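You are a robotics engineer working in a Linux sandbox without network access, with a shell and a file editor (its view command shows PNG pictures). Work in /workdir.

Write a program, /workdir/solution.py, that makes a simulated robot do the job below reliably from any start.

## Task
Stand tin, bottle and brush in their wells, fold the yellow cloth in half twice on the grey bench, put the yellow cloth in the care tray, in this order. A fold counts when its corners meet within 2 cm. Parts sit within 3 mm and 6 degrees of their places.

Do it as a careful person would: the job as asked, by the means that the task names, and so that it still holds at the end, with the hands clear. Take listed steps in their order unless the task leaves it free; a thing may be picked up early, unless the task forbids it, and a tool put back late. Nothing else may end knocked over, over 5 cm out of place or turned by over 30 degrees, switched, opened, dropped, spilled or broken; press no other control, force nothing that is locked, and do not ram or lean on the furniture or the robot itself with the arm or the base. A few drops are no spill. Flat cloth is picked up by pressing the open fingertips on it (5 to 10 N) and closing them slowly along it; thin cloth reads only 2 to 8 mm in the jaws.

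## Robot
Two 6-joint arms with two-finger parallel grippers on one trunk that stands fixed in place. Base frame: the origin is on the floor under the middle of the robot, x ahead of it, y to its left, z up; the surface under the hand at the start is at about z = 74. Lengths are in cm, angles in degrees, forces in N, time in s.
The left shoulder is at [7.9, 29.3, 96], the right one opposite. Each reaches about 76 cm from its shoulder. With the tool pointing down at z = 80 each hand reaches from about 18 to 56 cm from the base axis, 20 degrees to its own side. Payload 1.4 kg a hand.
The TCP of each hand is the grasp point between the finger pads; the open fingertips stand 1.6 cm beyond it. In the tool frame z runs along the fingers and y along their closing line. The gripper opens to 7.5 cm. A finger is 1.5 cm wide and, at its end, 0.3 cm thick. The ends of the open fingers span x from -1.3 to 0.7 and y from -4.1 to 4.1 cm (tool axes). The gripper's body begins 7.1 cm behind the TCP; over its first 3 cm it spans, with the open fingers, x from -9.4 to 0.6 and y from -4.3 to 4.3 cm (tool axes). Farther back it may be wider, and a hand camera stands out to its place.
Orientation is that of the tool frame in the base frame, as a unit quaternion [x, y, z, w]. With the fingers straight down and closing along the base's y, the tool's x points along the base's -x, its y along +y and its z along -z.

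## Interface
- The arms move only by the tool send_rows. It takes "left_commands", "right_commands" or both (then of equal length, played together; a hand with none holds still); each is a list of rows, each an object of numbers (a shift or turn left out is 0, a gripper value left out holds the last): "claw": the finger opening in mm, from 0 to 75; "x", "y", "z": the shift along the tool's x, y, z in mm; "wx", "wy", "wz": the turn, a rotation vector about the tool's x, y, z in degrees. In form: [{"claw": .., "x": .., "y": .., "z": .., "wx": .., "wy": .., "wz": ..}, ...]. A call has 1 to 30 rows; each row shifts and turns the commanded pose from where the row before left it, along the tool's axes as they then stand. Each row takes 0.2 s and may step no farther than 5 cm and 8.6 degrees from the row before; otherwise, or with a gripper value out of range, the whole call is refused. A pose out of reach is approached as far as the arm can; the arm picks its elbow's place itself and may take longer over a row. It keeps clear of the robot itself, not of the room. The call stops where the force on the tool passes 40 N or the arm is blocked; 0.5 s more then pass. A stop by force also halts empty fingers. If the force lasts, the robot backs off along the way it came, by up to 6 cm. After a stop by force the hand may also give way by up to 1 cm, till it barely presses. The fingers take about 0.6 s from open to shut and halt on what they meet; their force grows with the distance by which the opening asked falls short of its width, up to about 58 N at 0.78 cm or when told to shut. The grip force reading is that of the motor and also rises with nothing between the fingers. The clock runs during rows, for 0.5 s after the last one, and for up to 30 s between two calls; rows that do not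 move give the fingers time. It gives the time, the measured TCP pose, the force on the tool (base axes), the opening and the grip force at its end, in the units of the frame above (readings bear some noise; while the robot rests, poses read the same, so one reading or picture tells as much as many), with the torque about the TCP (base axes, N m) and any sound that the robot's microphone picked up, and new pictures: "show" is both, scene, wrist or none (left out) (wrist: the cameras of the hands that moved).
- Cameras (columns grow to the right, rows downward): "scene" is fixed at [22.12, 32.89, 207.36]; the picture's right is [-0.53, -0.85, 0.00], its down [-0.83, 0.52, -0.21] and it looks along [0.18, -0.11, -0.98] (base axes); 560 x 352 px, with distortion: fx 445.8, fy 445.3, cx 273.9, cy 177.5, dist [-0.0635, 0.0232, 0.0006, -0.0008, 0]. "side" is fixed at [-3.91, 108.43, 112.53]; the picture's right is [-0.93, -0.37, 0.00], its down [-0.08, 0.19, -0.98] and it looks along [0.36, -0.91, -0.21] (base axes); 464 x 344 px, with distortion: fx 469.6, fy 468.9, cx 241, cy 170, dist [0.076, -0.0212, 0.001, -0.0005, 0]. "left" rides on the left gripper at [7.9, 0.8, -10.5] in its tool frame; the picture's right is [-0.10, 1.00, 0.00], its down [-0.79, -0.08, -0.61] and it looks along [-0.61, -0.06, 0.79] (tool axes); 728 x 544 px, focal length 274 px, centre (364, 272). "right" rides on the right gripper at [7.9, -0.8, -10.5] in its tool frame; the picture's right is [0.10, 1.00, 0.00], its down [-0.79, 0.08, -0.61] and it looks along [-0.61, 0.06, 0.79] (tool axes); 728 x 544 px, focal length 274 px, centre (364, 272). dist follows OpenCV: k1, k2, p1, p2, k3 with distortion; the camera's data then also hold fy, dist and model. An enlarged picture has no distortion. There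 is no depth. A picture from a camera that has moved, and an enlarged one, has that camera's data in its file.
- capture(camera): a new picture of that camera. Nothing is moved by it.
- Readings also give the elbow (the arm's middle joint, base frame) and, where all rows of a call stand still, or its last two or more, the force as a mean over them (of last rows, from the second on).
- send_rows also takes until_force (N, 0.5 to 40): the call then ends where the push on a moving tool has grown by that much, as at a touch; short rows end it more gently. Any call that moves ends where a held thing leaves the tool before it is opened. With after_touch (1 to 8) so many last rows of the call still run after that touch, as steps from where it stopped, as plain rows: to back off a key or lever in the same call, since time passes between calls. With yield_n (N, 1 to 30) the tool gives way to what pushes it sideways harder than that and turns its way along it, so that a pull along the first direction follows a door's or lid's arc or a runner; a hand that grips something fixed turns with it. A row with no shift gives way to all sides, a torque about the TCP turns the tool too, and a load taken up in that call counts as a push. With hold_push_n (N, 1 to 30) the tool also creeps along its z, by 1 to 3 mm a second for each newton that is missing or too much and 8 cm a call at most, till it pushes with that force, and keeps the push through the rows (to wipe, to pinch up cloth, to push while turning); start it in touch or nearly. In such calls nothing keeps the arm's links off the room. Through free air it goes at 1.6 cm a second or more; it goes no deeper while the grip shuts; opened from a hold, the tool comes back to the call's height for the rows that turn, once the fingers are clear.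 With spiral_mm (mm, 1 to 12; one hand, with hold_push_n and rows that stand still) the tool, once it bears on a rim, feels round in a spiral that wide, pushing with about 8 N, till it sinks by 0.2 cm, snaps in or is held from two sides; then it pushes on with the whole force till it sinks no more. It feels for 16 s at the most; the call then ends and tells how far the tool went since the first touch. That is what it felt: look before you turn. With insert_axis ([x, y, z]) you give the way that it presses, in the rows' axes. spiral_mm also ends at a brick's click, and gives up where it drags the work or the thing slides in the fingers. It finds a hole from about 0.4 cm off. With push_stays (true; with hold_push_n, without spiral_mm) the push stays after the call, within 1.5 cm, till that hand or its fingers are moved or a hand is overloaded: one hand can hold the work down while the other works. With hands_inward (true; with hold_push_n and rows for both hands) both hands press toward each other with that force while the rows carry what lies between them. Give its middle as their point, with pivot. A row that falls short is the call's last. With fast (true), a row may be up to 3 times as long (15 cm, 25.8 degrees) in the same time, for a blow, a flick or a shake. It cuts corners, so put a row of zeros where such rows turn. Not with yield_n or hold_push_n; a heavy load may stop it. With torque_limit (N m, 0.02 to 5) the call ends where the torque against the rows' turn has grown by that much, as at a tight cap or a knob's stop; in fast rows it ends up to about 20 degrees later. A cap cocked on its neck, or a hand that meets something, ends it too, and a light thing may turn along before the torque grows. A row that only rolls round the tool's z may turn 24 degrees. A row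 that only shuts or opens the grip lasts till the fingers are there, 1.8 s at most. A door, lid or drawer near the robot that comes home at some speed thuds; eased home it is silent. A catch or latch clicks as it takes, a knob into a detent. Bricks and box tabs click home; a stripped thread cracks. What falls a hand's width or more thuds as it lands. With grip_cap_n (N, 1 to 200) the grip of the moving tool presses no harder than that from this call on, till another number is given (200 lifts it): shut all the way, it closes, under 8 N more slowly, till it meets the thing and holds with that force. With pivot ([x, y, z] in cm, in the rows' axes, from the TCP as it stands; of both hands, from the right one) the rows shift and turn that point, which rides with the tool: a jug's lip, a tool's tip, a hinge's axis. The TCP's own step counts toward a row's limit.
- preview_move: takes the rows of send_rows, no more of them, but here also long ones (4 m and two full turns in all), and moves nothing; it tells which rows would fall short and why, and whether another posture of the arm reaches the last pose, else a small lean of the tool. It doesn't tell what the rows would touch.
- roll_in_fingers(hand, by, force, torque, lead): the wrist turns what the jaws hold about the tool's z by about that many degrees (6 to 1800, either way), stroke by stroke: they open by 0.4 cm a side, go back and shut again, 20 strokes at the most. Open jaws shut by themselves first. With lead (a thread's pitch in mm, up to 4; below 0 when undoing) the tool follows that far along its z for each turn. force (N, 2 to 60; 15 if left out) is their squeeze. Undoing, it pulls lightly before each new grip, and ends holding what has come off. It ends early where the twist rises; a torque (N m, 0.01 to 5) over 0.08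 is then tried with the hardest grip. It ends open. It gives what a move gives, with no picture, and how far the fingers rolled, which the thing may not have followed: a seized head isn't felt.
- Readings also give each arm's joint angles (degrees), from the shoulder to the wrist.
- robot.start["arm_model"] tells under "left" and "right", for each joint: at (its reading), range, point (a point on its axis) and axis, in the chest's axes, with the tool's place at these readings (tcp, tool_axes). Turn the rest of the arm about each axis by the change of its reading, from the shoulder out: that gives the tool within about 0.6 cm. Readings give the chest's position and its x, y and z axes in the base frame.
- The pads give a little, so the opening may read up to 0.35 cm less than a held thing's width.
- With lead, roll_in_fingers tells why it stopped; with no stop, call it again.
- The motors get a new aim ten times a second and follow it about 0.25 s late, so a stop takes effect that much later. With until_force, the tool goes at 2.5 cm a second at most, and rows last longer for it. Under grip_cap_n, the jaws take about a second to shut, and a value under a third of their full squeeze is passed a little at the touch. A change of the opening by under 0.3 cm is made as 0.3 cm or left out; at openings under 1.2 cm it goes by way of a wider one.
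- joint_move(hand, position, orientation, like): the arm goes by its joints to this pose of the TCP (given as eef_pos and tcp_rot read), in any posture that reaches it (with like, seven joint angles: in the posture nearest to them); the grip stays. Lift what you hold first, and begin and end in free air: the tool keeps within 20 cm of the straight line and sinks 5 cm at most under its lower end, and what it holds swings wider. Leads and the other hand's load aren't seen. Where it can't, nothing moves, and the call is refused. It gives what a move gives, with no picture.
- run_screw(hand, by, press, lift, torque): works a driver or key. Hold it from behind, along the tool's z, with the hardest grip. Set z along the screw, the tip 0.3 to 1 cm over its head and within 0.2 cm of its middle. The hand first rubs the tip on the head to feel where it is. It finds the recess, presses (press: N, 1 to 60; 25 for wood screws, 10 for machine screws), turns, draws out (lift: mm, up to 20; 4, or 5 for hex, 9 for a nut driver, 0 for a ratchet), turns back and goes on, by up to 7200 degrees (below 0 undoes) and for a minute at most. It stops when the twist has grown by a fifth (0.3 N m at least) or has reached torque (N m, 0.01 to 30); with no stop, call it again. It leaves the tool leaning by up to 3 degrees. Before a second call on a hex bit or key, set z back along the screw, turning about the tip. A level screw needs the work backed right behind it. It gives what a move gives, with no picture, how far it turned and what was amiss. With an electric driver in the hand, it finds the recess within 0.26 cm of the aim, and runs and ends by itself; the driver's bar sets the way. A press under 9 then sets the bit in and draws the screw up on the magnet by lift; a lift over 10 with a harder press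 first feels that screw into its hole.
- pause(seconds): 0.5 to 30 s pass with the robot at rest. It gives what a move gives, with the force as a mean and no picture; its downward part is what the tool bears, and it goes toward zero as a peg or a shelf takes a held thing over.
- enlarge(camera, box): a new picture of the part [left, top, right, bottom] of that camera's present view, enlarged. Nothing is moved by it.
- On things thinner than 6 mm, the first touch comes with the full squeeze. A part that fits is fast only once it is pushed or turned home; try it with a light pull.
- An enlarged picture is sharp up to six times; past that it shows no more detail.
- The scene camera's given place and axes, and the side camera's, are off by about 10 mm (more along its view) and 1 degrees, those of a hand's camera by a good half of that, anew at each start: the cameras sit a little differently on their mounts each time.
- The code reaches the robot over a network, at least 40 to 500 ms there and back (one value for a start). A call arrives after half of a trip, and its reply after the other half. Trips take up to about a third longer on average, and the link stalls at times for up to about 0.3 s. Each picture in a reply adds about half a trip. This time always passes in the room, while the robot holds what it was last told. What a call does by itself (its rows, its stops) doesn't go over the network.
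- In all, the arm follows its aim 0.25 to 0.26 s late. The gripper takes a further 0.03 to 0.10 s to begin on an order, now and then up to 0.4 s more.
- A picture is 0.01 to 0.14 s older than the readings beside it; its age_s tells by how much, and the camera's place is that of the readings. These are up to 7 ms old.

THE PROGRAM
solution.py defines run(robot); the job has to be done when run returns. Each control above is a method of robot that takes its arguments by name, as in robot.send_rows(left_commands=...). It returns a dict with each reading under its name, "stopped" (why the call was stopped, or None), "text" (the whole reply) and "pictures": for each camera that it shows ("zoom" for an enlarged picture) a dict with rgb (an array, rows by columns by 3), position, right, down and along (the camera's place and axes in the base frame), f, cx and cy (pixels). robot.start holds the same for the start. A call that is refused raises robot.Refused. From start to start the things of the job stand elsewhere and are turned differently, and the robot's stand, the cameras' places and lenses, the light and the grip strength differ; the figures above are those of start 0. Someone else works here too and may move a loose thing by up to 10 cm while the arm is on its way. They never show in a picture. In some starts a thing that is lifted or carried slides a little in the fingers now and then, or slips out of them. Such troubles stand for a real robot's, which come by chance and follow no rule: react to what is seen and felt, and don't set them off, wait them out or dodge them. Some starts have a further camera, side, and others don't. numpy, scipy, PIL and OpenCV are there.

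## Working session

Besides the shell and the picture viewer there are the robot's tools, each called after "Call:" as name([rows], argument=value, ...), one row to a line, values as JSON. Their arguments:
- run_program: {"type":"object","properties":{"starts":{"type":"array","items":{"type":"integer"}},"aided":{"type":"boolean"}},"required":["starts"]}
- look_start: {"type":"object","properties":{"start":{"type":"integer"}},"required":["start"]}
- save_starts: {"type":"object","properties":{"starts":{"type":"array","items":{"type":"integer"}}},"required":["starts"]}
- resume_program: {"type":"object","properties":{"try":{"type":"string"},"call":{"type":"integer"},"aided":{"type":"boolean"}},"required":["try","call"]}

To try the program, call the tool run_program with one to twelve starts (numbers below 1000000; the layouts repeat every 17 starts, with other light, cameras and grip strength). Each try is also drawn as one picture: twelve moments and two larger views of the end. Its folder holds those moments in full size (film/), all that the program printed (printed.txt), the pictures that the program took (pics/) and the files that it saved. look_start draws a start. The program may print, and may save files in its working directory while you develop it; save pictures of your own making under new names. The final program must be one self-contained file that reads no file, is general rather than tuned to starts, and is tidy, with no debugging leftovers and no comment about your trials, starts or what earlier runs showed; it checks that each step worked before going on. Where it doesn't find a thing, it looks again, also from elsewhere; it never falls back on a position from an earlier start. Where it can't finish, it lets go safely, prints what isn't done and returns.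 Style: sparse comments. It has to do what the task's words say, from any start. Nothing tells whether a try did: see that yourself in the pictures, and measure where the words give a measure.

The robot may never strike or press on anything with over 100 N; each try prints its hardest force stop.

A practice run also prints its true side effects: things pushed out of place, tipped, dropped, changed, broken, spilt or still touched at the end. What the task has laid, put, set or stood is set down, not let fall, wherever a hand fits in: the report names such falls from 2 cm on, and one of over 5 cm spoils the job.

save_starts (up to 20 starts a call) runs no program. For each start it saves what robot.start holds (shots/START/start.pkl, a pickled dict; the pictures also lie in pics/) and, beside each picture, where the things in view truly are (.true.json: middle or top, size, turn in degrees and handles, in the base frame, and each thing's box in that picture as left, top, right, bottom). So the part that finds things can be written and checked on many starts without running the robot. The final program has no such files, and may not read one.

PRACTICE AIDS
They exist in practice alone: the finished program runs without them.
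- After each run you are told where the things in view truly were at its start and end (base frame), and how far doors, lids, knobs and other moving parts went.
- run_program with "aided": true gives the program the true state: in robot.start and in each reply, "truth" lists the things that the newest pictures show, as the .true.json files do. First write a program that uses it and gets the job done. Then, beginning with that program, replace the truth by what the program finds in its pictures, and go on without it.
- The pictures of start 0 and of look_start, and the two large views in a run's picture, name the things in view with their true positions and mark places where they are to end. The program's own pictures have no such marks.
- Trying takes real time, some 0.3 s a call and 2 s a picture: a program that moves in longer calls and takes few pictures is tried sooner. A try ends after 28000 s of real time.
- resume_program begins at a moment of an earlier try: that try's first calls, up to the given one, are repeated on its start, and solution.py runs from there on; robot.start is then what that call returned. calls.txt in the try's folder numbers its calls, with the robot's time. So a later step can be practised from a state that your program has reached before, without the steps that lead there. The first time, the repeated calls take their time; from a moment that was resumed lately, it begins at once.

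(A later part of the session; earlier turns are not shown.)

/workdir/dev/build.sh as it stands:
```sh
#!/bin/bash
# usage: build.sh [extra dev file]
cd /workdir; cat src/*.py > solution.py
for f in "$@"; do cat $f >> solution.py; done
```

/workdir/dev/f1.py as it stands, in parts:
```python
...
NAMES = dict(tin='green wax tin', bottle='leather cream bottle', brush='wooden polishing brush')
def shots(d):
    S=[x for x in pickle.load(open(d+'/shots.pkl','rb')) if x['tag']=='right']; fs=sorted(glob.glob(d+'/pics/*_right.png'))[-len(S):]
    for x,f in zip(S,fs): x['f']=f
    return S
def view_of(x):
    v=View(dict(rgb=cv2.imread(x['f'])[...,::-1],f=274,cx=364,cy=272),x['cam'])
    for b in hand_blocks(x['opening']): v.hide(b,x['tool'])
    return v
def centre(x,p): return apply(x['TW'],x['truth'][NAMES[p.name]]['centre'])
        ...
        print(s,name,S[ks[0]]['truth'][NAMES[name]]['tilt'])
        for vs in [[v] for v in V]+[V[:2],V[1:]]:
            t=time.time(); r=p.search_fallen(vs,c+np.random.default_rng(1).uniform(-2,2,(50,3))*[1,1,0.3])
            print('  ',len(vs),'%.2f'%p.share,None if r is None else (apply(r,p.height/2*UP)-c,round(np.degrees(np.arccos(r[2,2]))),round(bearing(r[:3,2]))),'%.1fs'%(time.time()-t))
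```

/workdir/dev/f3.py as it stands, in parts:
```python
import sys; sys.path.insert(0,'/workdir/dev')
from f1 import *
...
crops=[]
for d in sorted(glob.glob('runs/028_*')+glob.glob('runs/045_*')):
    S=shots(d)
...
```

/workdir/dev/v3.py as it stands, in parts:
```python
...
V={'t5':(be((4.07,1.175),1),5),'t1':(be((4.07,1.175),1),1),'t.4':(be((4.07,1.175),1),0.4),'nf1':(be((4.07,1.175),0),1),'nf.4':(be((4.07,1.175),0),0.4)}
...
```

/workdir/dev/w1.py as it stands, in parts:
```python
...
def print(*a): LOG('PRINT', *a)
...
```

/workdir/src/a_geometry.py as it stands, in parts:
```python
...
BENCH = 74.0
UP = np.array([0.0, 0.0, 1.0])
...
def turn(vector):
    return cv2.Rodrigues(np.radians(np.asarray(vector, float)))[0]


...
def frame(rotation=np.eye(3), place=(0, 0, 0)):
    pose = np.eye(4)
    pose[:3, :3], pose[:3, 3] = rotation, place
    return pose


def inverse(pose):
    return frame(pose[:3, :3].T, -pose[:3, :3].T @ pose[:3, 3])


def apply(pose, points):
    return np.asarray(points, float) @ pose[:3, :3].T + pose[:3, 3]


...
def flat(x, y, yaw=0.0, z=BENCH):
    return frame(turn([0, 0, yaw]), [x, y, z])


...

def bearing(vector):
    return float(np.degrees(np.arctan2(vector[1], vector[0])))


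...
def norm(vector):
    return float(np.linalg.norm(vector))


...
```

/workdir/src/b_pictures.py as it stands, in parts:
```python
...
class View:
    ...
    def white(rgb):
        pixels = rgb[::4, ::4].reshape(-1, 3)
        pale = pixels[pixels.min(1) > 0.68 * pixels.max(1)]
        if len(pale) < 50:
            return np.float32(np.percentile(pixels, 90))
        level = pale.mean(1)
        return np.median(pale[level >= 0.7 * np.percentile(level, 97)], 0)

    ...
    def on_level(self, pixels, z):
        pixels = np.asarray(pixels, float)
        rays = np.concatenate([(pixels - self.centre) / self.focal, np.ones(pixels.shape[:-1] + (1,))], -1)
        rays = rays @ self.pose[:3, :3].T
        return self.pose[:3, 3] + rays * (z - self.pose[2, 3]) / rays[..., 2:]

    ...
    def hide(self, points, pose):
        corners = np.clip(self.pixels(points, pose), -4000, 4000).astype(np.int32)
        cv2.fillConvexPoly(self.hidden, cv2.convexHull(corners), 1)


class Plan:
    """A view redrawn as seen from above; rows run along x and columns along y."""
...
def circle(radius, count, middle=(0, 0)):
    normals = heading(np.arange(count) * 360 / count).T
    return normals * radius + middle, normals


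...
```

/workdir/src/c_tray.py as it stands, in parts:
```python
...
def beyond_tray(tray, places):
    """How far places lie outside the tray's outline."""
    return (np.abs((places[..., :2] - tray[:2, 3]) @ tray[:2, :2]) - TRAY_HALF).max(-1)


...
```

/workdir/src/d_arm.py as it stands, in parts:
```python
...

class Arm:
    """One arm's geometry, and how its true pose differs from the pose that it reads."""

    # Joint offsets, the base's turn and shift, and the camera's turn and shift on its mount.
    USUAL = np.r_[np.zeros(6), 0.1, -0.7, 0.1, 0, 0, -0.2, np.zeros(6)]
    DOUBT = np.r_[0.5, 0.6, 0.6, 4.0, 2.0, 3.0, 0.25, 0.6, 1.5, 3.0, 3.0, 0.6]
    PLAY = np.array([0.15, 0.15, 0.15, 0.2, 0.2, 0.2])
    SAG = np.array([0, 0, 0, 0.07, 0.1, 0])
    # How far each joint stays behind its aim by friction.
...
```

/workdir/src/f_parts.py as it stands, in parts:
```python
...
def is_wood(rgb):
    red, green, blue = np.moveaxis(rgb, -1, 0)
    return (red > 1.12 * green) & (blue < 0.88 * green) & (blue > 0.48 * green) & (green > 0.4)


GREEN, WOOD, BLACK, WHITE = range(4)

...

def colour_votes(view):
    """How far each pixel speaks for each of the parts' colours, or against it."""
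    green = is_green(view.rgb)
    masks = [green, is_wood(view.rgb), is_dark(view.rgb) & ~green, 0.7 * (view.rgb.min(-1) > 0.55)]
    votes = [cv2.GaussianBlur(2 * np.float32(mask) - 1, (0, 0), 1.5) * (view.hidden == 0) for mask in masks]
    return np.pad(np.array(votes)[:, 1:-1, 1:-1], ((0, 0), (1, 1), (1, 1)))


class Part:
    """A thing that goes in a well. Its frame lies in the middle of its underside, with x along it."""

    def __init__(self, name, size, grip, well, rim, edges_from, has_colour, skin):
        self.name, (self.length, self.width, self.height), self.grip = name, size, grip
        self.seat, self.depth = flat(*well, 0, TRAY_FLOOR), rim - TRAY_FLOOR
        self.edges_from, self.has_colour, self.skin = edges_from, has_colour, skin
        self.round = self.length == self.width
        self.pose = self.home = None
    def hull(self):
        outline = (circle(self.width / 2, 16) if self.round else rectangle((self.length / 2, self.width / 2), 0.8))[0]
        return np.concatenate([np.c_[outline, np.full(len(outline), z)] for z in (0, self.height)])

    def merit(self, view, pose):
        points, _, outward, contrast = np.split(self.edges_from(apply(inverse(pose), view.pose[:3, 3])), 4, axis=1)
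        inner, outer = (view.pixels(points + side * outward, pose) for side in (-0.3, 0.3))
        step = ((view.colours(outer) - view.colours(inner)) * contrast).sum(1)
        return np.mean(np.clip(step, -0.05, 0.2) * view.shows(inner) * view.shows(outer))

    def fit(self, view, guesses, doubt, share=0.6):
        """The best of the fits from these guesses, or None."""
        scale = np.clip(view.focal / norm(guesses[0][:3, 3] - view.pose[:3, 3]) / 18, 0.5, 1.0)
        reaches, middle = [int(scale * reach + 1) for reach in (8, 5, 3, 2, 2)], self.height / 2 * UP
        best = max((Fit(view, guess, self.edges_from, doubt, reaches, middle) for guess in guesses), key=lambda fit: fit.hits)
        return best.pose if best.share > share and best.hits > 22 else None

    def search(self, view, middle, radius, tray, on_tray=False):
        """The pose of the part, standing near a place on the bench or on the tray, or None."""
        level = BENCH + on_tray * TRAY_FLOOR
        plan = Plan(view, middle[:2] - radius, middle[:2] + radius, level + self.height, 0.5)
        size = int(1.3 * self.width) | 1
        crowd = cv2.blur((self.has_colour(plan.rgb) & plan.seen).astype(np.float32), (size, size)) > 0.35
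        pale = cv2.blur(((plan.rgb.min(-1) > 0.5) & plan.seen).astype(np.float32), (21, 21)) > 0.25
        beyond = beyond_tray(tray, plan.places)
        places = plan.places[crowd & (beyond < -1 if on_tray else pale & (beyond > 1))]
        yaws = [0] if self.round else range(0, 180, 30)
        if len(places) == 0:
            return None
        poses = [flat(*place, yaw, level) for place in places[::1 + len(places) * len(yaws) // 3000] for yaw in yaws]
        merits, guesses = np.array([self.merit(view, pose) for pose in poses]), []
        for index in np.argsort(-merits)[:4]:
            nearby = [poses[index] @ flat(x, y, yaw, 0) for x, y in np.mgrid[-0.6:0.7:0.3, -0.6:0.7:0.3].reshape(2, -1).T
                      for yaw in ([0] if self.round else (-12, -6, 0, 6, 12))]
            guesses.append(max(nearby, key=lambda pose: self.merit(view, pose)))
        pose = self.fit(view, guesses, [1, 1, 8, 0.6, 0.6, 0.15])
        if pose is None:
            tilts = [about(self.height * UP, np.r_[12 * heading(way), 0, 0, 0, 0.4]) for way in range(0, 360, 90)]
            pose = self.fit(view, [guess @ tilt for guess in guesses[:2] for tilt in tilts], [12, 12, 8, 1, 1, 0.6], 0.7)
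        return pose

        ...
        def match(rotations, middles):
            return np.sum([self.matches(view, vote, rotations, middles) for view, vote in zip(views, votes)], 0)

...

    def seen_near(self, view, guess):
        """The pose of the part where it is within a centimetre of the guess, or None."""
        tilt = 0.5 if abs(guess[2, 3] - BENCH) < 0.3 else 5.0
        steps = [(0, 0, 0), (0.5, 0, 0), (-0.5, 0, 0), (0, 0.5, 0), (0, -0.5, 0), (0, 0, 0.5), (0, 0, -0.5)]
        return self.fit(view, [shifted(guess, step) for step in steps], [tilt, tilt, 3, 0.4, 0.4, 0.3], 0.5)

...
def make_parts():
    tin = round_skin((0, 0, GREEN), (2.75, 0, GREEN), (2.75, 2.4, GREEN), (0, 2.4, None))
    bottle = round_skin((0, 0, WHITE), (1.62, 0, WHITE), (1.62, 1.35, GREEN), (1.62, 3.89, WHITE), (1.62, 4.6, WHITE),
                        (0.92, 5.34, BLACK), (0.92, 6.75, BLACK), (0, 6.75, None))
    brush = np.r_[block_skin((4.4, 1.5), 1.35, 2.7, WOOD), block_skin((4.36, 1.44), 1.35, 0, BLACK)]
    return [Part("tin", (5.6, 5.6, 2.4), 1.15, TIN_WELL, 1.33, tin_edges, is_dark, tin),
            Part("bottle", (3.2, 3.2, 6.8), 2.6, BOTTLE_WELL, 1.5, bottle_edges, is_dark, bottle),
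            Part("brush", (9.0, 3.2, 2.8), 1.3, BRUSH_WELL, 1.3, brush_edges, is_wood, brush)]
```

View /workdir/t.png

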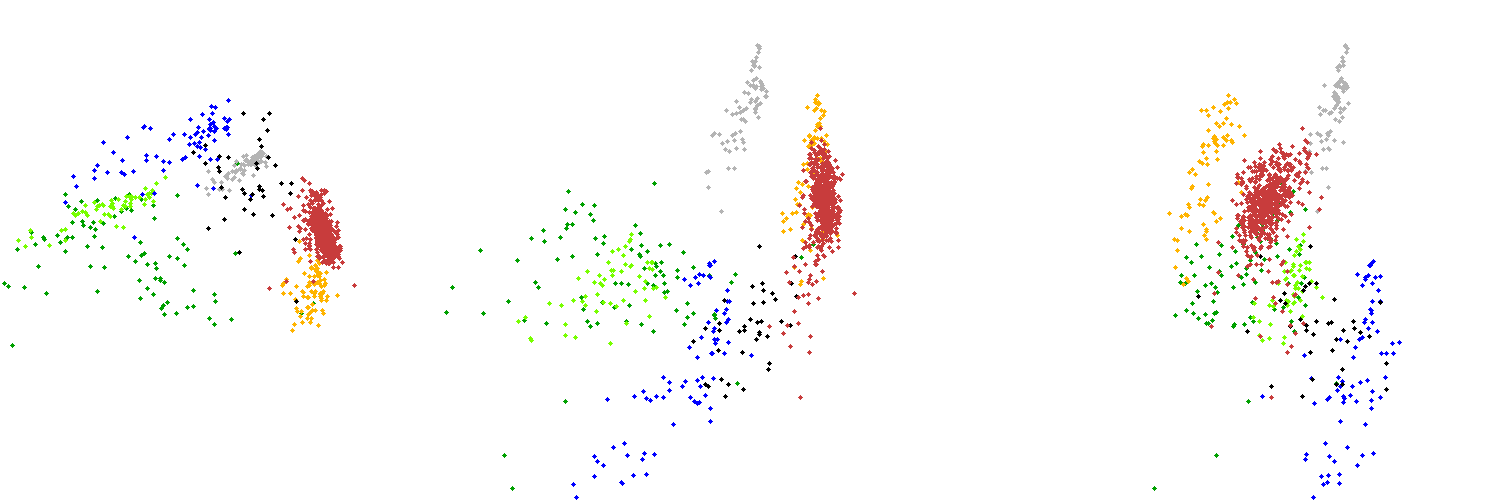

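```bash
cd /workdir; python3 - <<'E'
p='src/f_parts.py'; s=open(p).read()
s=s.replace('''    return (red > 1.12 * green) & (blue < 0.88 * green) & (blue > 0.48 * green) & (green > 0.4)
''','''    return (red > 1.1 * green) & (green * green > 1.05 * red * blue) & (blue > 0.52 * green) & (green > 0.2)


def skin_colours(rgb):
    """Masks of the parts' green, wood, black and white."""
    red, green, blue = np.moveaxis(rgb, -1, 0)
    return np.array([(green * green > 1.4 * red * blue) & (red < green) & (blue < 0.95 * green) & (green < 0.8), is_wood(rgb),
                     (green < 0.38) & (red < 1.22 * green) & (blue > 0.8 * green), rgb.min(-1) > 0.48], np.float32)
''')
a=s.index('def colour_votes'); b=s.index('class Part:')
s=s[:a]+'''def colour_votes(view, tray=None):
    """How far each pixel speaks for each colour, or against it. With the tray given, white counts little beside it."""
    votes = 2 * skin_colours(view.rgb) - 1
    if tray is not None:
        places = view.on_level(np.moveaxis(np.mgrid[:view.size[0], :view.size[1]].T, 2, -1), BENCH + 1)
        votes[WHITE] = np.minimum(votes[WHITE], np.where(beyond_tray(tray, places) < -1, 1.0, 0.1))
    votes = np.array([cv2.GaussianBlur(vote, (0, 0), 1.5) * (view.hidden == 0) for vote in votes])
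    return np.pad(votes[:, 1:-1, 1:-1], ((0, 0), (1, 1), (1, 1)))


'''+s[b:]
a=s.index('    def search(self'); b=s.index('    def seen_near')
s=s[:a]+'''    def search(self, view, middle, radius, tray):
        """The pose of the part, standing on the bench near a place, or None."""
        plan = Plan(view, middle[:2] - radius, middle[:2] + radius, BENCH + self.height, 0.5)
        size = int(1.3 * self.width) | 1
        crowd = cv2.blur((self.has_colour(plan.rgb) & plan.seen).astype(np.float32), (size, size)) > 0.35
        pale = cv2.blur(((plan.rgb.min(-1) > 0.5) & plan.seen).astype(np.float32), (21, 21)) > 0.25
        places = plan.places[crowd & pale & (beyond_tray(tray, plan.places) > 1)]
        yaws = [0] if self.round else range(0, 180, 30)
        if len(places) == 0:
            return None
        poses = [flat(*place, yaw) for place in places[::1 + len(places) * len(yaws) // 3000] for yaw in yaws]
        merits, guesses = np.array([self.merit(view, pose) for pose in poses]), []
        for index in np.argsort(-merits)[:4]:
            nearby = [poses[index] @ flat(x, y, yaw, 0) for x, y in np.mgrid[-0.6:0.7:0.3, -0.6:0.7:0.3].reshape(2, -1).T
                      for yaw in ([0] if self.round else (-12, -6, 0, 6, 12))]
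            guesses.append(max(nearby, key=lambda pose: self.merit(view, pose)))
        return self.fit(view, guesses, [1, 1, 8, 0.6, 0.6, 0.15])

    def patches(self, view, middle, radius):
        """The places of each patch of the part's main colour that is about its size, nearest to the middle first."""
        plan = Plan(view, middle[:2] - radius, middle[:2] + radius, BENCH + 2.5, 0.4)
        colour = cv2.blur(skin_colours(plan.rgb)[GREEN if self.round else WOOD] * plan.seen, (4, 4)) > 0.7
        count, labels = cv2.connectedComponents(colour.astype(np.uint8))
        patches = [plan.places[labels == label] for label in range(1, count)]
        patches = [np.c_[patch, np.full(len(patch), BENCH + 2.5)] for patch in patches if 10 < len(patch) < 450]
        return sorted(patches, key=lambda patch: norm(patch.mean(0) - middle) - np.sqrt(len(patch)))

    def matches(self, view, votes, rotations, middles):
        """For poses given by rotation and middle, the sum of the votes over the part's picture, and its area in view."""
        to_camera = inverse(view.pose)
        rotations = np.float32(to_camera[:3, :3] @ rotations).transpose(0, 2, 1)
        points = np.float32(self.skin[:, :3] - self.height / 2 * UP) @ rotations + np.float32(apply(to_camera, middles))[:, None]
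        depth = np.maximum(points[..., 2], 1)
        areas = np.maximum(-(np.float32(self.skin[:, 3:6]) @ rotations * points).sum(-1), 0) / depth ** 3
        pixels = np.clip(points[..., :2] / depth[..., None] * view.focal + view.centre + 0.5, 0, view.size - 1).astype(int)
        votes = votes[self.skin[:, 6].astype(int), pixels[..., 1], pixels[..., 0]]
        return (view.pose[2, 3] - BENCH) ** 2 * np.array([(areas * votes).sum(1), (areas * (votes != 0)).sum(1)])

    def agreement(self, views, pose):
        """From -1 to 1, how well the colours in these views suit the part at a pose."""
        middle = apply(pose, [self.height / 2 * UP])
        votes, area = sum(self.matches(view, colour_votes(view), pose[None, :3, :3], middle)[:, 0] for view in views)
        return votes / max(area, 5.0 * len(views))

    def search_fallen(self, views, places, tray):
        """The pose of the part, lying any way up near these places, or None."""
        rng, votes = np.random.default_rng(0), [colour_votes(view, tray) for view in views]

        def merits(rotations, middles):
            return sum(self.matches(view, vote, rotations, middles)[0] for view, vote in zip(views, votes))

        rotations = Rotation.random(8000, random_state=0).as_matrix()
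        middles = places[rng.integers(len(places), size=8000)] + rng.normal(size=(8000, 3)) * 0.8
        for kept, spread in ((120, 1.0), (60, 0.7), (30, 0.5), (20, 0.35), (12, 0.25), (6, 0.2), (3, 0.1), (1, 0.05)):
            best = np.argsort(-merits(rotations, middles))[:kept]
            changes = rng.normal(size=(40, kept, 6)) * spread * (np.arange(40) > 0)[:, None, None]
            turns = Rotation.from_rotvec(0.35 * changes[..., :3].reshape(-1, 3)).as_matrix()
            rotations = turns @ np.tile(rotations[best], (40, 1, 1))
            middles = (middles[best] + 0.8 * changes[..., 3:]).reshape(-1, 3)
            middles[:, 2] = np.clip(middles[:, 2], BENCH + 1, BENCH + 5)
            best = merits(rotations, middles).reshape(40, kept).argmax(0) * kept + np.arange(kept)
            rotations, middles = rotations[best], middles[best]
        # The tin's colours do not tell its top from its underside.
        flipped = self.round and self.height < self.width and rotations[0, 2, 2] < 0
        pose = frame(rotations[0] @ turn([180 * flipped, 0, 0]), middles[0]) @ frame(place=-self.height / 2 * UP)
        return pose if self.agreement(views, pose) > 0.4 else None

'''+s[b:]
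s=s.replace("np.moveaxis(np.mgrid[:view.size[0], :view.size[1]].T, 2, -1)","np.mgrid[:view.size[0], :view.size[1]].T")
open(p,'w').write(s)
E
dev/build.sh; cat > dev/f2.py <<'E'
import sys; sys.path.insert(0,'/workdir/dev')
from f1 import *
P=make_parts()
def true_pose(x,p):
    t=x['truth'][NAMES[p.name]]; c=centre(x,p); return flat(c[0],c[1],t['yaw']+90,c[2]-p.height/2)
for d in sorted(glob.glob('runs/028_*')+glob.glob('runs/045_*'))[int(sys.argv[1])::2]:
    S=shots(d); out=[]
    for p in P:
        ks=[k for k,x in enumerate(S) if k>1 and x['opening']>4.2 and abs(x['opening']-5.45)>0.2 and not x['truth'][NAMES[p.name]].get('tilt')]
        def good(k):
            x=S[k]; q=apply(inverse(x['cam']),centre(x,p)); u=q[:2]/q[2]
            return 12<norm(q)<30 and abs(u[0])<1.1 and -0.8<u[1]<-0.1
        ks=[k for k in ks if good(k)]
        if not ks: continue
        k=ks[-1]; c=centre(S[k],p); same=[j for j in ks if norm(centre(S[j],p)-c)<0.2]
        j=max(same,key=lambda j:norm(S[j]['cam'][:3,3]-S[k]['cam'][:3,3])); V=[]
        for x in (S[k],S[j]):
            v=view_of(x); V.append(v)
            for o in P:
                if o is not p: v.hide(1.05*o.hull(),true_pose(x,o))
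        pa=p.patches(V[0],c,16); a='%s ag%.2f b%d n%d'%(p.name[:2],p.agreement(V[:1],true_pose(S[k],p)),norm(S[j]['cam'][:3,3]-S[k]['cam'][:3,3]),len(pa))
        for q in pa[:2]:
            r=p.search_fallen(V,q,x['tray'])
            a+=' [%.0f'%norm((q.mean(0)-c)[:2])+(' --]' if r is None else ' %.2f d%.1f t%d]'%(p.agreement(V,r),norm(apply(r,p.height/2*UP)-c),np.degrees(np.arccos(r[2,2]))))
        out.append(a)
    print(d[5:],' | '.join(out),flush=True)
E
(python3 dev/f2.py 0 > /tmp/a.txt & python3 dev/f2.py 1 > /tmp/b.txt; wait); cat /tmp/a.txt /tmp/b.txt
```

```text
028_start1 ti ag0.62 b0 n1 [0 0.73 d0.8 t41] | bo ag0.48 b5 n1 [1 0.60 d0.5 t0] | br ag0.95 b0 n1 [1 0.98 d2.1 t11]
028_start21 ti ag0.73 b0 n1 [0 0.74 d1.9 t30] | bo ag0.50 b13 n0 | br ag0.88 b17 n1 [1 0.59 d0.4 t2]
028_start33 ti ag0.69 b15 n1 [0 0.72 d1.6 t46] | bo ag0.78 b20 n1 [15 0.99 d15.1 t95] | br ag0.74 b18 n1 [0 0.61 d0.3 t2]
028_start41 ti ag0.50 b17 n2 [3 --] [20 --] | bo ag0.51 b13 n1 [16 0.92 d20.1 t114] | br ag0.65 b18 n1 [1 0.80 d0.2 t10]
045_start51 ti ag0.90 b0 n1 [1 0.92 d2.2 t27] | bo ag0.60 b10 n1 [1 0.64 d0.4 t2] | br ag0.92 b0 n1 [1 0.91 d2.0 t10]
045_start53 ti ag0.80 b0 n1 [0 0.87 d2.2 t34] | bo ag0.64 b7 n2 [1 0.65 d0.2 t2] [14 0.41 d15.7 t117] | br ag0.92 b0 n1 [1 0.92 d1.3 t8]
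045_start57 ti ag0.86 b0 n1 [0 0.92 d2.2 t40] | bo ag0.65 b8 n1 [1 0.64 d0.1 t1] | br ag0.86 b0 n1 [1 0.94 d0.8 t12]
045_start61 ti ag0.84 b0 n1 [0 0.87 d2.1 t38] | bo ag0.62 b7 n2 [1 0.65 d0.1 t2] [11 0.99 d14.7 t154] | br ag0.92 b0 n1 [1 0.94 d1.4 t11]
045_start64 ti ag0.87 b0 n1 [0 0.90 d2.5 t25] | bo ag0.58 b7 n1 [1 0.64 d0.3 t2] | br ag0.87 b0 n1 [1 0.86 d0.9 t5]
045_start66 ti ag0.76 b0 n1 [0 0.82 d2.0 t40] | bo ag0.62 b7 n1 [1 0.59 d0.5 t1] | br ag0.95 b0 n1 [1 0.95 d1.8 t12]
028_start20 ti ag0.93 b11 n1 [1 0.82 d2.3 t39] | bo ag0.58 b22 n1 [10 0.73 d12.6 t117] | br ag0.87 b19 n2 [0 0.82 d0.5 t4] [16 --]
028_start26 ti ag0.63 b0 n1 [1 0.70 d2.3 t24] | bo ag0.59 b5 n1 [1 0.63 d0.3 t1] | br ag0.83 b0 n1 [1 0.88 d2.6 t17]
028_start34 ti ag0.79 b0 n1 [1 0.88 d2.3 t26] | bo ag0.44 b7 n1 [1 0.61 d0.2 t12] | br ag0.86 b0 n1 [1 0.97 d1.7 t11]
028_start5 ti ag0.64 b0 n1 [0 0.73 d1.6 t36] | bo ag0.61 b7 n1 [1 0.63 d0.1 t2] | br ag0.97 b3 n1 [1 0.84 d1.6 t15]
045_start52 ti ag0.69 b0 n2 [1 0.81 d1.1 t57] [6 --] | bo ag0.68 b5 n2 [1 0.68 d0.1 t1] [14 0.81 d18.3 t122] | br ag0.96 b0 n1 [1 0.95 d2.0 t12]
045_start54 ti ag0.76 b0 n1 [0 0.82 d0.7 t52] | bo ag0.56 b6 n1 [1 0.65 d0.3 t3] | br ag0.91 b0 n1 [1 0.92 d2.2 t4]
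045_start60 ti ag0.65 b0 n2 [0 0.74 d2.2 t35] [10 0.49 d10.3 t45] | bo ag0.59 b5 n1 [1 0.54 d0.4 t10] | br ag0.88 b0 n1 [1 0.93 d2.6 t17]
045_start63 ti ag0.81 b0 n1 [0 0.88 d2.5 t31] | bo ag0.64 b6 n1 [1 0.66 d0.1 t1] | br ag0.95 b0 n1 [1 0.97 d1.9 t17]
045_start65 ti ag0.76 b0 n1 [0 0.83 d2.3 t25] | bo ag0.58 b7 n1 [1 0.62 d0.3 t5] | br ag0.95 b0 n1 [1 0.96 d1.8 t18]
045_start67 ti ag0.75 b0 n1 [0 0.81 d0.9 t61] | bo ag0.52 b4 n1 [1 0.66 d0.2 t0] | br ag0.87 b0 n1 [1 0.92 d2.3 t14]
```

```bash
cd /workdir; python3 - <<'E'
p='src/f_parts.py'; s=open(p).read()
s=s.replace("GREEN, WOOD, BLACK, WHITE = range(4)","GREEN, WOOD, BLACK, WHITE, RING = range(5)")
a=s.index('def skin_colours'); b=s.index('GREEN, WOOD, BLACK')
s=s[:a]+'''def skin_colours(rgb):
    """Masks of the parts' green, wood, black and white, and of the yellow ring on the tin's lid."""
    red, green, blue = np.moveaxis(rgb, -1, 0)
    paint = (green * green > 1.4 * red * blue) & (red < 0.95 * green) & (blue < 0.95 * green) & (green < 0.8)
    brush = cv2.getStructuringElement(cv2.MORPH_ELLIPSE, (7, 7))
    paint = cv2.morphologyEx(paint.astype(np.uint8), cv2.MORPH_CLOSE, brush)
    line = cv2.morphologyEx(np.float32(red + green - blue), cv2.MORPH_TOPHAT, brush) > 0.12
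    return np.array([paint, is_wood(rgb), (green < 0.38) & (red < 1.22 * green) & (blue > 0.8 * green),
                     rgb.min(-1) > 0.48, line & (paint > 0) & (blue < 0.85 * green)], np.float32)


'''+s[b:]
s=s.replace('''    votes = 2 * skin_colours(view.rgb) - 1
    if tray is not None:
''','''    votes = 2 * skin_colours(view.rgb) - 1
    votes[RING] = (votes[RING] + 1) * (tray is not None)
    if tray is not None:
''')
s=s.replace("(areas * (votes != 0)).sum(1)])","(areas * (votes != 0)).sum(1), areas @ (self.skin[:, 6] != RING)])")
s=s.replace('''        votes, area = sum(self.matches(view, colour_votes(view), pose[None, :3, :3], middle)[:, 0] for view in views)
        return votes / max(area, 5.0 * len(views))''','''        votes, seen, whole = sum(self.matches(view, colour_votes(view), pose[None, :3, :3], middle)[:, 0] for view in views)
        return votes / max(seen, 0.85 * whole, 1e-6)''')
s=s.replace('''(2.75, 2.4, GREEN), (0, 2.4, None))
''','''(2.75, 2.4, GREEN), (0, 2.4, None))
    tin = np.r_[tin, np.c_[circle(2.22, 48)[0], np.tile([2.4, 0, 0, 0.2, RING], (48, 1))]]
''')
s=s.replace('''        # The tin's colours do not tell its top from its underside.
        flipped = self.round and self.height < self.width and rotations[0, 2, 2] < 0
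        pose = frame(rotations[0] @ turn([180 * flipped, 0, 0]), middles[0]) @ frame(place=-self.height / 2 * UP)
''','''        pose = frame(rotations[0], middles[0]) @ frame(place=-self.height / 2 * UP)
''')
s=s.replace('''        plan = Plan(view, middle[:2] - radius, middle[:2] + radius, BENCH + 2.5, 0.4)
        colour = cv2.blur(skin_colours(plan.rgb)[GREEN if self.round else WOOD] * plan.seen, (4, 4)) > 0.7''','''        plan = Plan(view, middle[:2] - radius, middle[:2] + radius, BENCH + 2.5, 0.2)
        colour = cv2.blur(skin_colours(plan.rgb)[GREEN if self.round else WOOD] * plan.seen, (7, 7)) > 0.75''').replace("if 10 < len(patch) < 450]","if 30 < len(patch) < 1800]").replace("- np.sqrt(len(patch)))","- np.sqrt(len(patch)) / 2)")
open(p,'w').write(s)
p='dev/f1.py'; s=open(p).read()
s=s.replace("*[1,1,0.3])","*[1,1,0.3],S[ks[0]]['tray'])").replace("'%.2f'%p.share","None if r is None else '%.2f'%p.agreement(vs,r)").replace("[[v] for v in V]+[V[:2],V[1:]]","[V[:1],V[:2],V[1:3],V[2:4],V]")
s+='''        for v in V:
            r=p.search(v,c,15,S[ks[0]]['tray']); print('   standing',None if r is None else p.agreement([v],r),[(len(q),(q.mean(0)-c)[:2]) for q in p.patches(v,c,15)])
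'''
open(p,'w').write(s)
E
dev/build.sh; python3 dev/f1.py; (python3 dev/f2.py 0 > /tmp/a.txt & python3 dev/f2.py 1 > /tmp/b.txt; wait); cat /tmp/a.txt /tmp/b.txt | cut -d'|' -f1,2
```

```text
[333, 275, 288]
20 bottle 110
   1 0.92 (array([-0.26, -0.11,  0.51]), 110, 140) 0.5s
   2 0.87 (array([-0.07, -0.09, -0.21]), 112, 140) 0.8s
   2 0.72 (array([-0.57,  0.2 ,  0.41]), 109, 139) 0.8s
   2 0.77 (array([-0.38, -0.05,  0.2 ]), 109, 141) 0.9s
   4 0.81 (array([-0.14, -0.07, -0.22]), 108, 140) 1.6s
   standing None [(295, array([0.93, 0.35])), (642, array([11.03,  1.01]))]
   standing None [(185, array([ 1.29, -1.23])), (367, array([-8.86, 14.19]))]
   standing None [(157, array([ 0.36, -1.56])), (133, array([10.92, -0.74]))]
   standing None [(145, array([ 0.54, -0.71])), (764, array([11.72,  1.33]))]
21 brush 90
   1 0.85 (array([-0.58,  0.74,  0.69]), 86, -137) 0.5s
   2 0.77 (array([-0.18,  0.32,  0.58]), 89, -138) 0.9s
   2 0.75 (array([ 0.05,  0.38, -0.59]), 90, -140) 0.9s
   2 0.85 (array([ 0.04,  0.03, -0.14]), 87, -137) 0.9s
   4 0.78 (array([-0.13,  0.27,  0.33]), 87, -138) 1.8s
   standing None [(184, array([-0.81, -0.  ])), (174, array([11.13,  4.66]))]
   standing None [(259, array([-0.46, -0.23]))]
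   standing None [(246, array([-0.4 , -0.51]))]
   standing 0.12628847354194891 [(177, array([-0.2 , -0.62]))]
41 tin 27
   1 0.91 (array([ 0.03, -0.06,  0.23]), 26, -1) 0.6s
   2 0.86 (array([ 0.1 , -0.01,  0.13]), 25, 3) 1.0s
   2 0.83 (array([-0.02,  0.07, -0.02]), 29, -1) 1.0s
   2 0.79 (array([-0.17,  0.12,  0.22]), 28, 1) 1.0s
   5 0.83 (array([ 0.16, -0.  ,  0.02]), 26, -3) 2.4s
   standing None [(607, array([0.41, 0.08])), (72, array([ 6.14, -6.49]))]
   standing None [(529, array([0.05, 0.15]))]
   standing None [(512, array([ 0.28, -0.21]))]
   standing None [(556, array([0.1 , 0.61]))]
   standing None [(563, array([0.26, 0.11])), (416, array([ 4.12, -6.56]))]
33 bottle 112
   1 0.83 (array([-0.21,  0.03,  0.61]), 114, 147) 0.5s
   2 0.80 (array([ 0.11,  0.13, -0.14]), 112, 148) 0.8s
   2 0.63 (array([-0.54,  0.34,  0.4 ]), 110, 148) 0.9s
   2 0.71 (array([-0.15,  0.13, -0.01]), 108, 147) 0.9s
   4 0.73 (array([-0.06,  0.09,  0.09]), 111, 147) 1.7s
   standing None [(246, array([ 0.85, -0.07])), (203, array([10.51,  3.07])), (52, array([10.45, -0.81]))]
   standing None [(212, array([ 1.46, -1.03]))]
   standing None [(178, array([ 0.76, -1.88]))]
   standing None [(149, array([ 0.72, -0.61])), (725, array([11.7 ,  1.53]))]
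028_start1 ti ag0.94 b0 n1 [0 0.94 d0.7 t1] | bo ag0.49 b5 n1 [1 0.57 d0.4 t14] 
028_start21 ti ag0.99 b0 n3 [0 0.97 d1.2 t3] [8 0.89 d1.7 t88] | bo ag0.54 b13 n1 [2 0.61 d0.1 t1] 
028_start33 ti ag0.96 b15 n1 [1 0.94 d0.8 t2] | bo ag0.78 b20 n2 [12 0.65 d15.7 t119] [16 --] 
028_start41 ti ag0.36 b17 n2 [3 --] [20 --] | bo ag0.51 b13 n1 [16 --] 
045_start51 ti ag0.97 b0 n1 [0 0.99 d0.8 t5] | bo ag0.61 b10 n1 [2 0.63 d0.6 t12] 
045_start53 ti ag1.00 b0 n1 [0 0.94 d2.6 t45] | bo ag0.66 b7 n3 [1 0.61 d0.4 t10] [9 0.74 d14.4 t148] 
045_start57 ti ag1.00 b0 n2 [0 0.94 d2.4 t40] [8 0.98 d1.0 t14] | bo ag0.66 b8 n1 [1 0.62 d0.4 t8] 
045_start61 ti ag0.99 b0 n1 [0 0.95 d2.1 t35] | bo ag0.64 b7 n3 [1 0.61 d0.4 t14] [9 --] 
045_start64 ti ag1.00 b0 n1 [0 0.99 d1.1 t5] | bo ag0.62 b7 n1 [1 0.61 d0.4 t13] 
045_start66 ti ag1.00 b0 n1 [0 0.94 d2.4 t30] | bo ag0.65 b7 n3 [1 0.56 d0.7 t13] [10 0.98 d14.5 t152] 
028_start20 ti ag0.96 b11 n2 [1 0.96 d1.4 t6] [16 --] | bo ag0.59 b22 n1 [9 --] 
028_start26 ti ag0.86 b0 n1 [0 0.87 d0.8 t2] | bo ag0.61 b5 n1 [1 0.60 d0.4 t4] 
028_start34 ti ag0.87 b0 n1 [1 0.94 d2.4 t38] | bo ag0.49 b7 n1 [1 0.64 d0.2 t11] 
028_start5 ti ag0.97 b0 n1 [0 0.96 d1.0 t2] | bo ag0.62 b7 n1 [1 0.59 d0.3 t14] 
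045_start52 ti ag0.99 b0 n2 [0 0.98 d1.1 t3] [8 0.91 d1.4 t59] | bo ag0.69 b5 n1 [1 0.60 d0.5 t16] 
045_start54 ti ag1.00 b0 n1 [0 0.98 d1.1 t2] | bo ag0.58 b6 n2 [1 0.60 d0.3 t15] [14 0.62 d19.4 t119] 
045_start60 ti ag0.93 b0 n2 [0 0.93 d1.2 t4] [10 --] | bo ag0.62 b5 n1 [1 0.60 d0.3 t18] 
045_start63 ti ag1.00 b0 n2 [0 0.98 d1.6 t6] [11 --] | bo ag0.65 b6 n1 [1 0.63 d0.3 t10] 
045_start65 ti ag1.00 b0 n1 [0 0.95 d2.4 t38] | bo ag0.61 b7 n2 [1 0.64 d0.3 t7] [10 0.99 d13.8 t154] 
045_start67 ti ag1.00 b0 n2 [0 0.98 d1.4 t3] [8 0.86 d2.2 t106] | bo ag0.54 b4 n1 [1 0.55 d0.4 t17] 
```

```bash
cd /workdir; python3 - <<'E'
p='src/f_parts.py'; s=open(p).read()
a=s.index('def colour_votes'); b=s.index('class Part:')
s=s[:a]+'''def colour_votes(view, tray):
    """How far each pixel speaks for each colour, or against it. White says little against the pale bench."""
    votes = 2 * skin_colours(view.rgb) - 1
    places = view.on_level(np.mgrid[:view.size[0], :view.size[1]].T, BENCH + 1)
    votes[WHITE] = np.minimum(votes[WHITE], np.where(beyond_tray(tray, places) < -1, 1.0, 0.1))
    votes[RING] += 1
    votes = np.array([cv2.GaussianBlur(vote, (0, 0), 1.5) * (view.hidden == 0) for vote in votes])
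    return np.pad(votes[:, 1:-1, 1:-1], ((0, 0), (1, 1), (1, 1)))


'''+s[b:]
s=s.replace('''the sum of the votes over the part's picture, and its area in view."""''','''the sum of the votes over the part's picture, and that picture's area."""''')
s=s.replace("(areas * (votes != 0)).sum(1), areas @ (self.skin[:, 6] != RING)])","areas.sum(1)])")
a=s.index('    def agreement'); b=s.index('    def search_fallen')
s=s[:a]+'''    def agreement(self, views, pose, tray):
        """How well the colours in these views suit the part at a pose; 1 is a full match."""
        middle = apply(pose, [self.height / 2 * UP])
        votes, area = sum(self.matches(view, colour_votes(view, tray), pose[None, :3, :3], middle)[:, 0] for view in views)
        return votes / area / np.mean(np.where(self.skin[:, 6] == WHITE, 0.1, 1.0))

'''+s[b:]
s=s.replace("if self.agreement(views, pose) > 0.4 else None","if self.agreement(views, pose, tray) > 0.4 else None")
s=s.replace('''        return self.fit(view, guesses, [1, 1, 8, 0.6, 0.6, 0.15])
''','''        pose = self.fit(view, guesses, [1, 1, 8, 0.6, 0.6, 0.15])
        # A brush that lies on its side has much the same outline.
        return pose if pose is None or self.round or self.agreement([view], pose, tray) > 0.4 else None
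''')
s=s.replace('''    def merit(self, view, pose):''','''    def beyond(self, pose, points):
        """How far points lie outside the part's outline, and above its underside."""
        x, y, z = np.moveaxis(apply(inverse(pose), points), -1, 0)
        return (np.hypot(x, y) if self.round else np.maximum(np.abs(x) - (self.length - self.width) / 2, np.abs(y))) - self.width / 2, z

    def merit(self, view, pose):''')
open(p,'w').write(s)

p='src/a_geometry.py'; s=open(p).read()
s=s.replace('''def bearing(vector):''','''def tilt_of(pose):
    return float(np.degrees(np.arccos(np.clip(pose[2, 2], -1, 1))))


def bearing(vector):''')
open(p,'w').write(s)

p='src/d_arm.py'; s=open(p).read()
s=s.replace('''class Arm:''','''def hand_points(opening):
    """Points on the fingers, the body and the camera, in the tool's frame."""
    lines = [[[10, -3, -9.5], [10, 2, -9.5], [7, 2, -9.5], [7, -3, -9.5], [10, -3, -9.5]],
             [[-9.4, -4.3, -7.1], [-9.4, 4.3, -7.1], [0.6, 4.3, -7.1], [0.6, -4.3, -7.1], [-9.4, -4.3, -7.1]]]
    finger = np.array([[0.65, 2.4, -5], [0.65, 0.75, -1.1], [0.7, 0.35, 1.6], [-0.8, 0.35, 1.6], [-2, 0.4, -0.1], [-6.2, 2, -6]])
    lines += [(finger + [0, opening / 2, 0]) * [1, side, 1] for side in (-1, 1)]
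    lines += [[[-9.4, y, -10], [0.6, y, -10]] for y in (-6.3, 6.3)]
    return np.concatenate([np.linspace(start, end, int(norm(end - start)) + 2)
                           for line in map(np.array, lines) for start, end in zip(line, line[1:])])


class Arm:''')
open(p,'w').write(s)
E
grep -n "divider\|DIVID" -i src/*.py | head; python3 - <<'E'
import sys; sys.path.insert(0,'/workdir/dev')
from f1 import *
S=shots('runs/028_start41'); ims=[]
for k,z in ((10,2.0),(11,2.0),(14,2.0),(10,2.4),(11,2.4),(14,2.4)):
    x=S[k]; v=view_of(x); t=x['tray'][:2,3]; pl=Plan(v,t+[-12,-8],t+[12,2],BENCH+z,0.04); im=np.clip(pl.rgb[...,::-1]*300,0,255).astype(np.uint8).copy()
    for y in (-4,-3,-2): im[::4,int((y+8)/0.04)]=(0,255,255)
    for xx in (-10.5,-9.7): im[int((xx+12)/0.04),::4]=(0,255,255)
    ims.append(im)
cv2.imwrite('t.png',np.hstack(ims))
E
```

```text
(no output)
```

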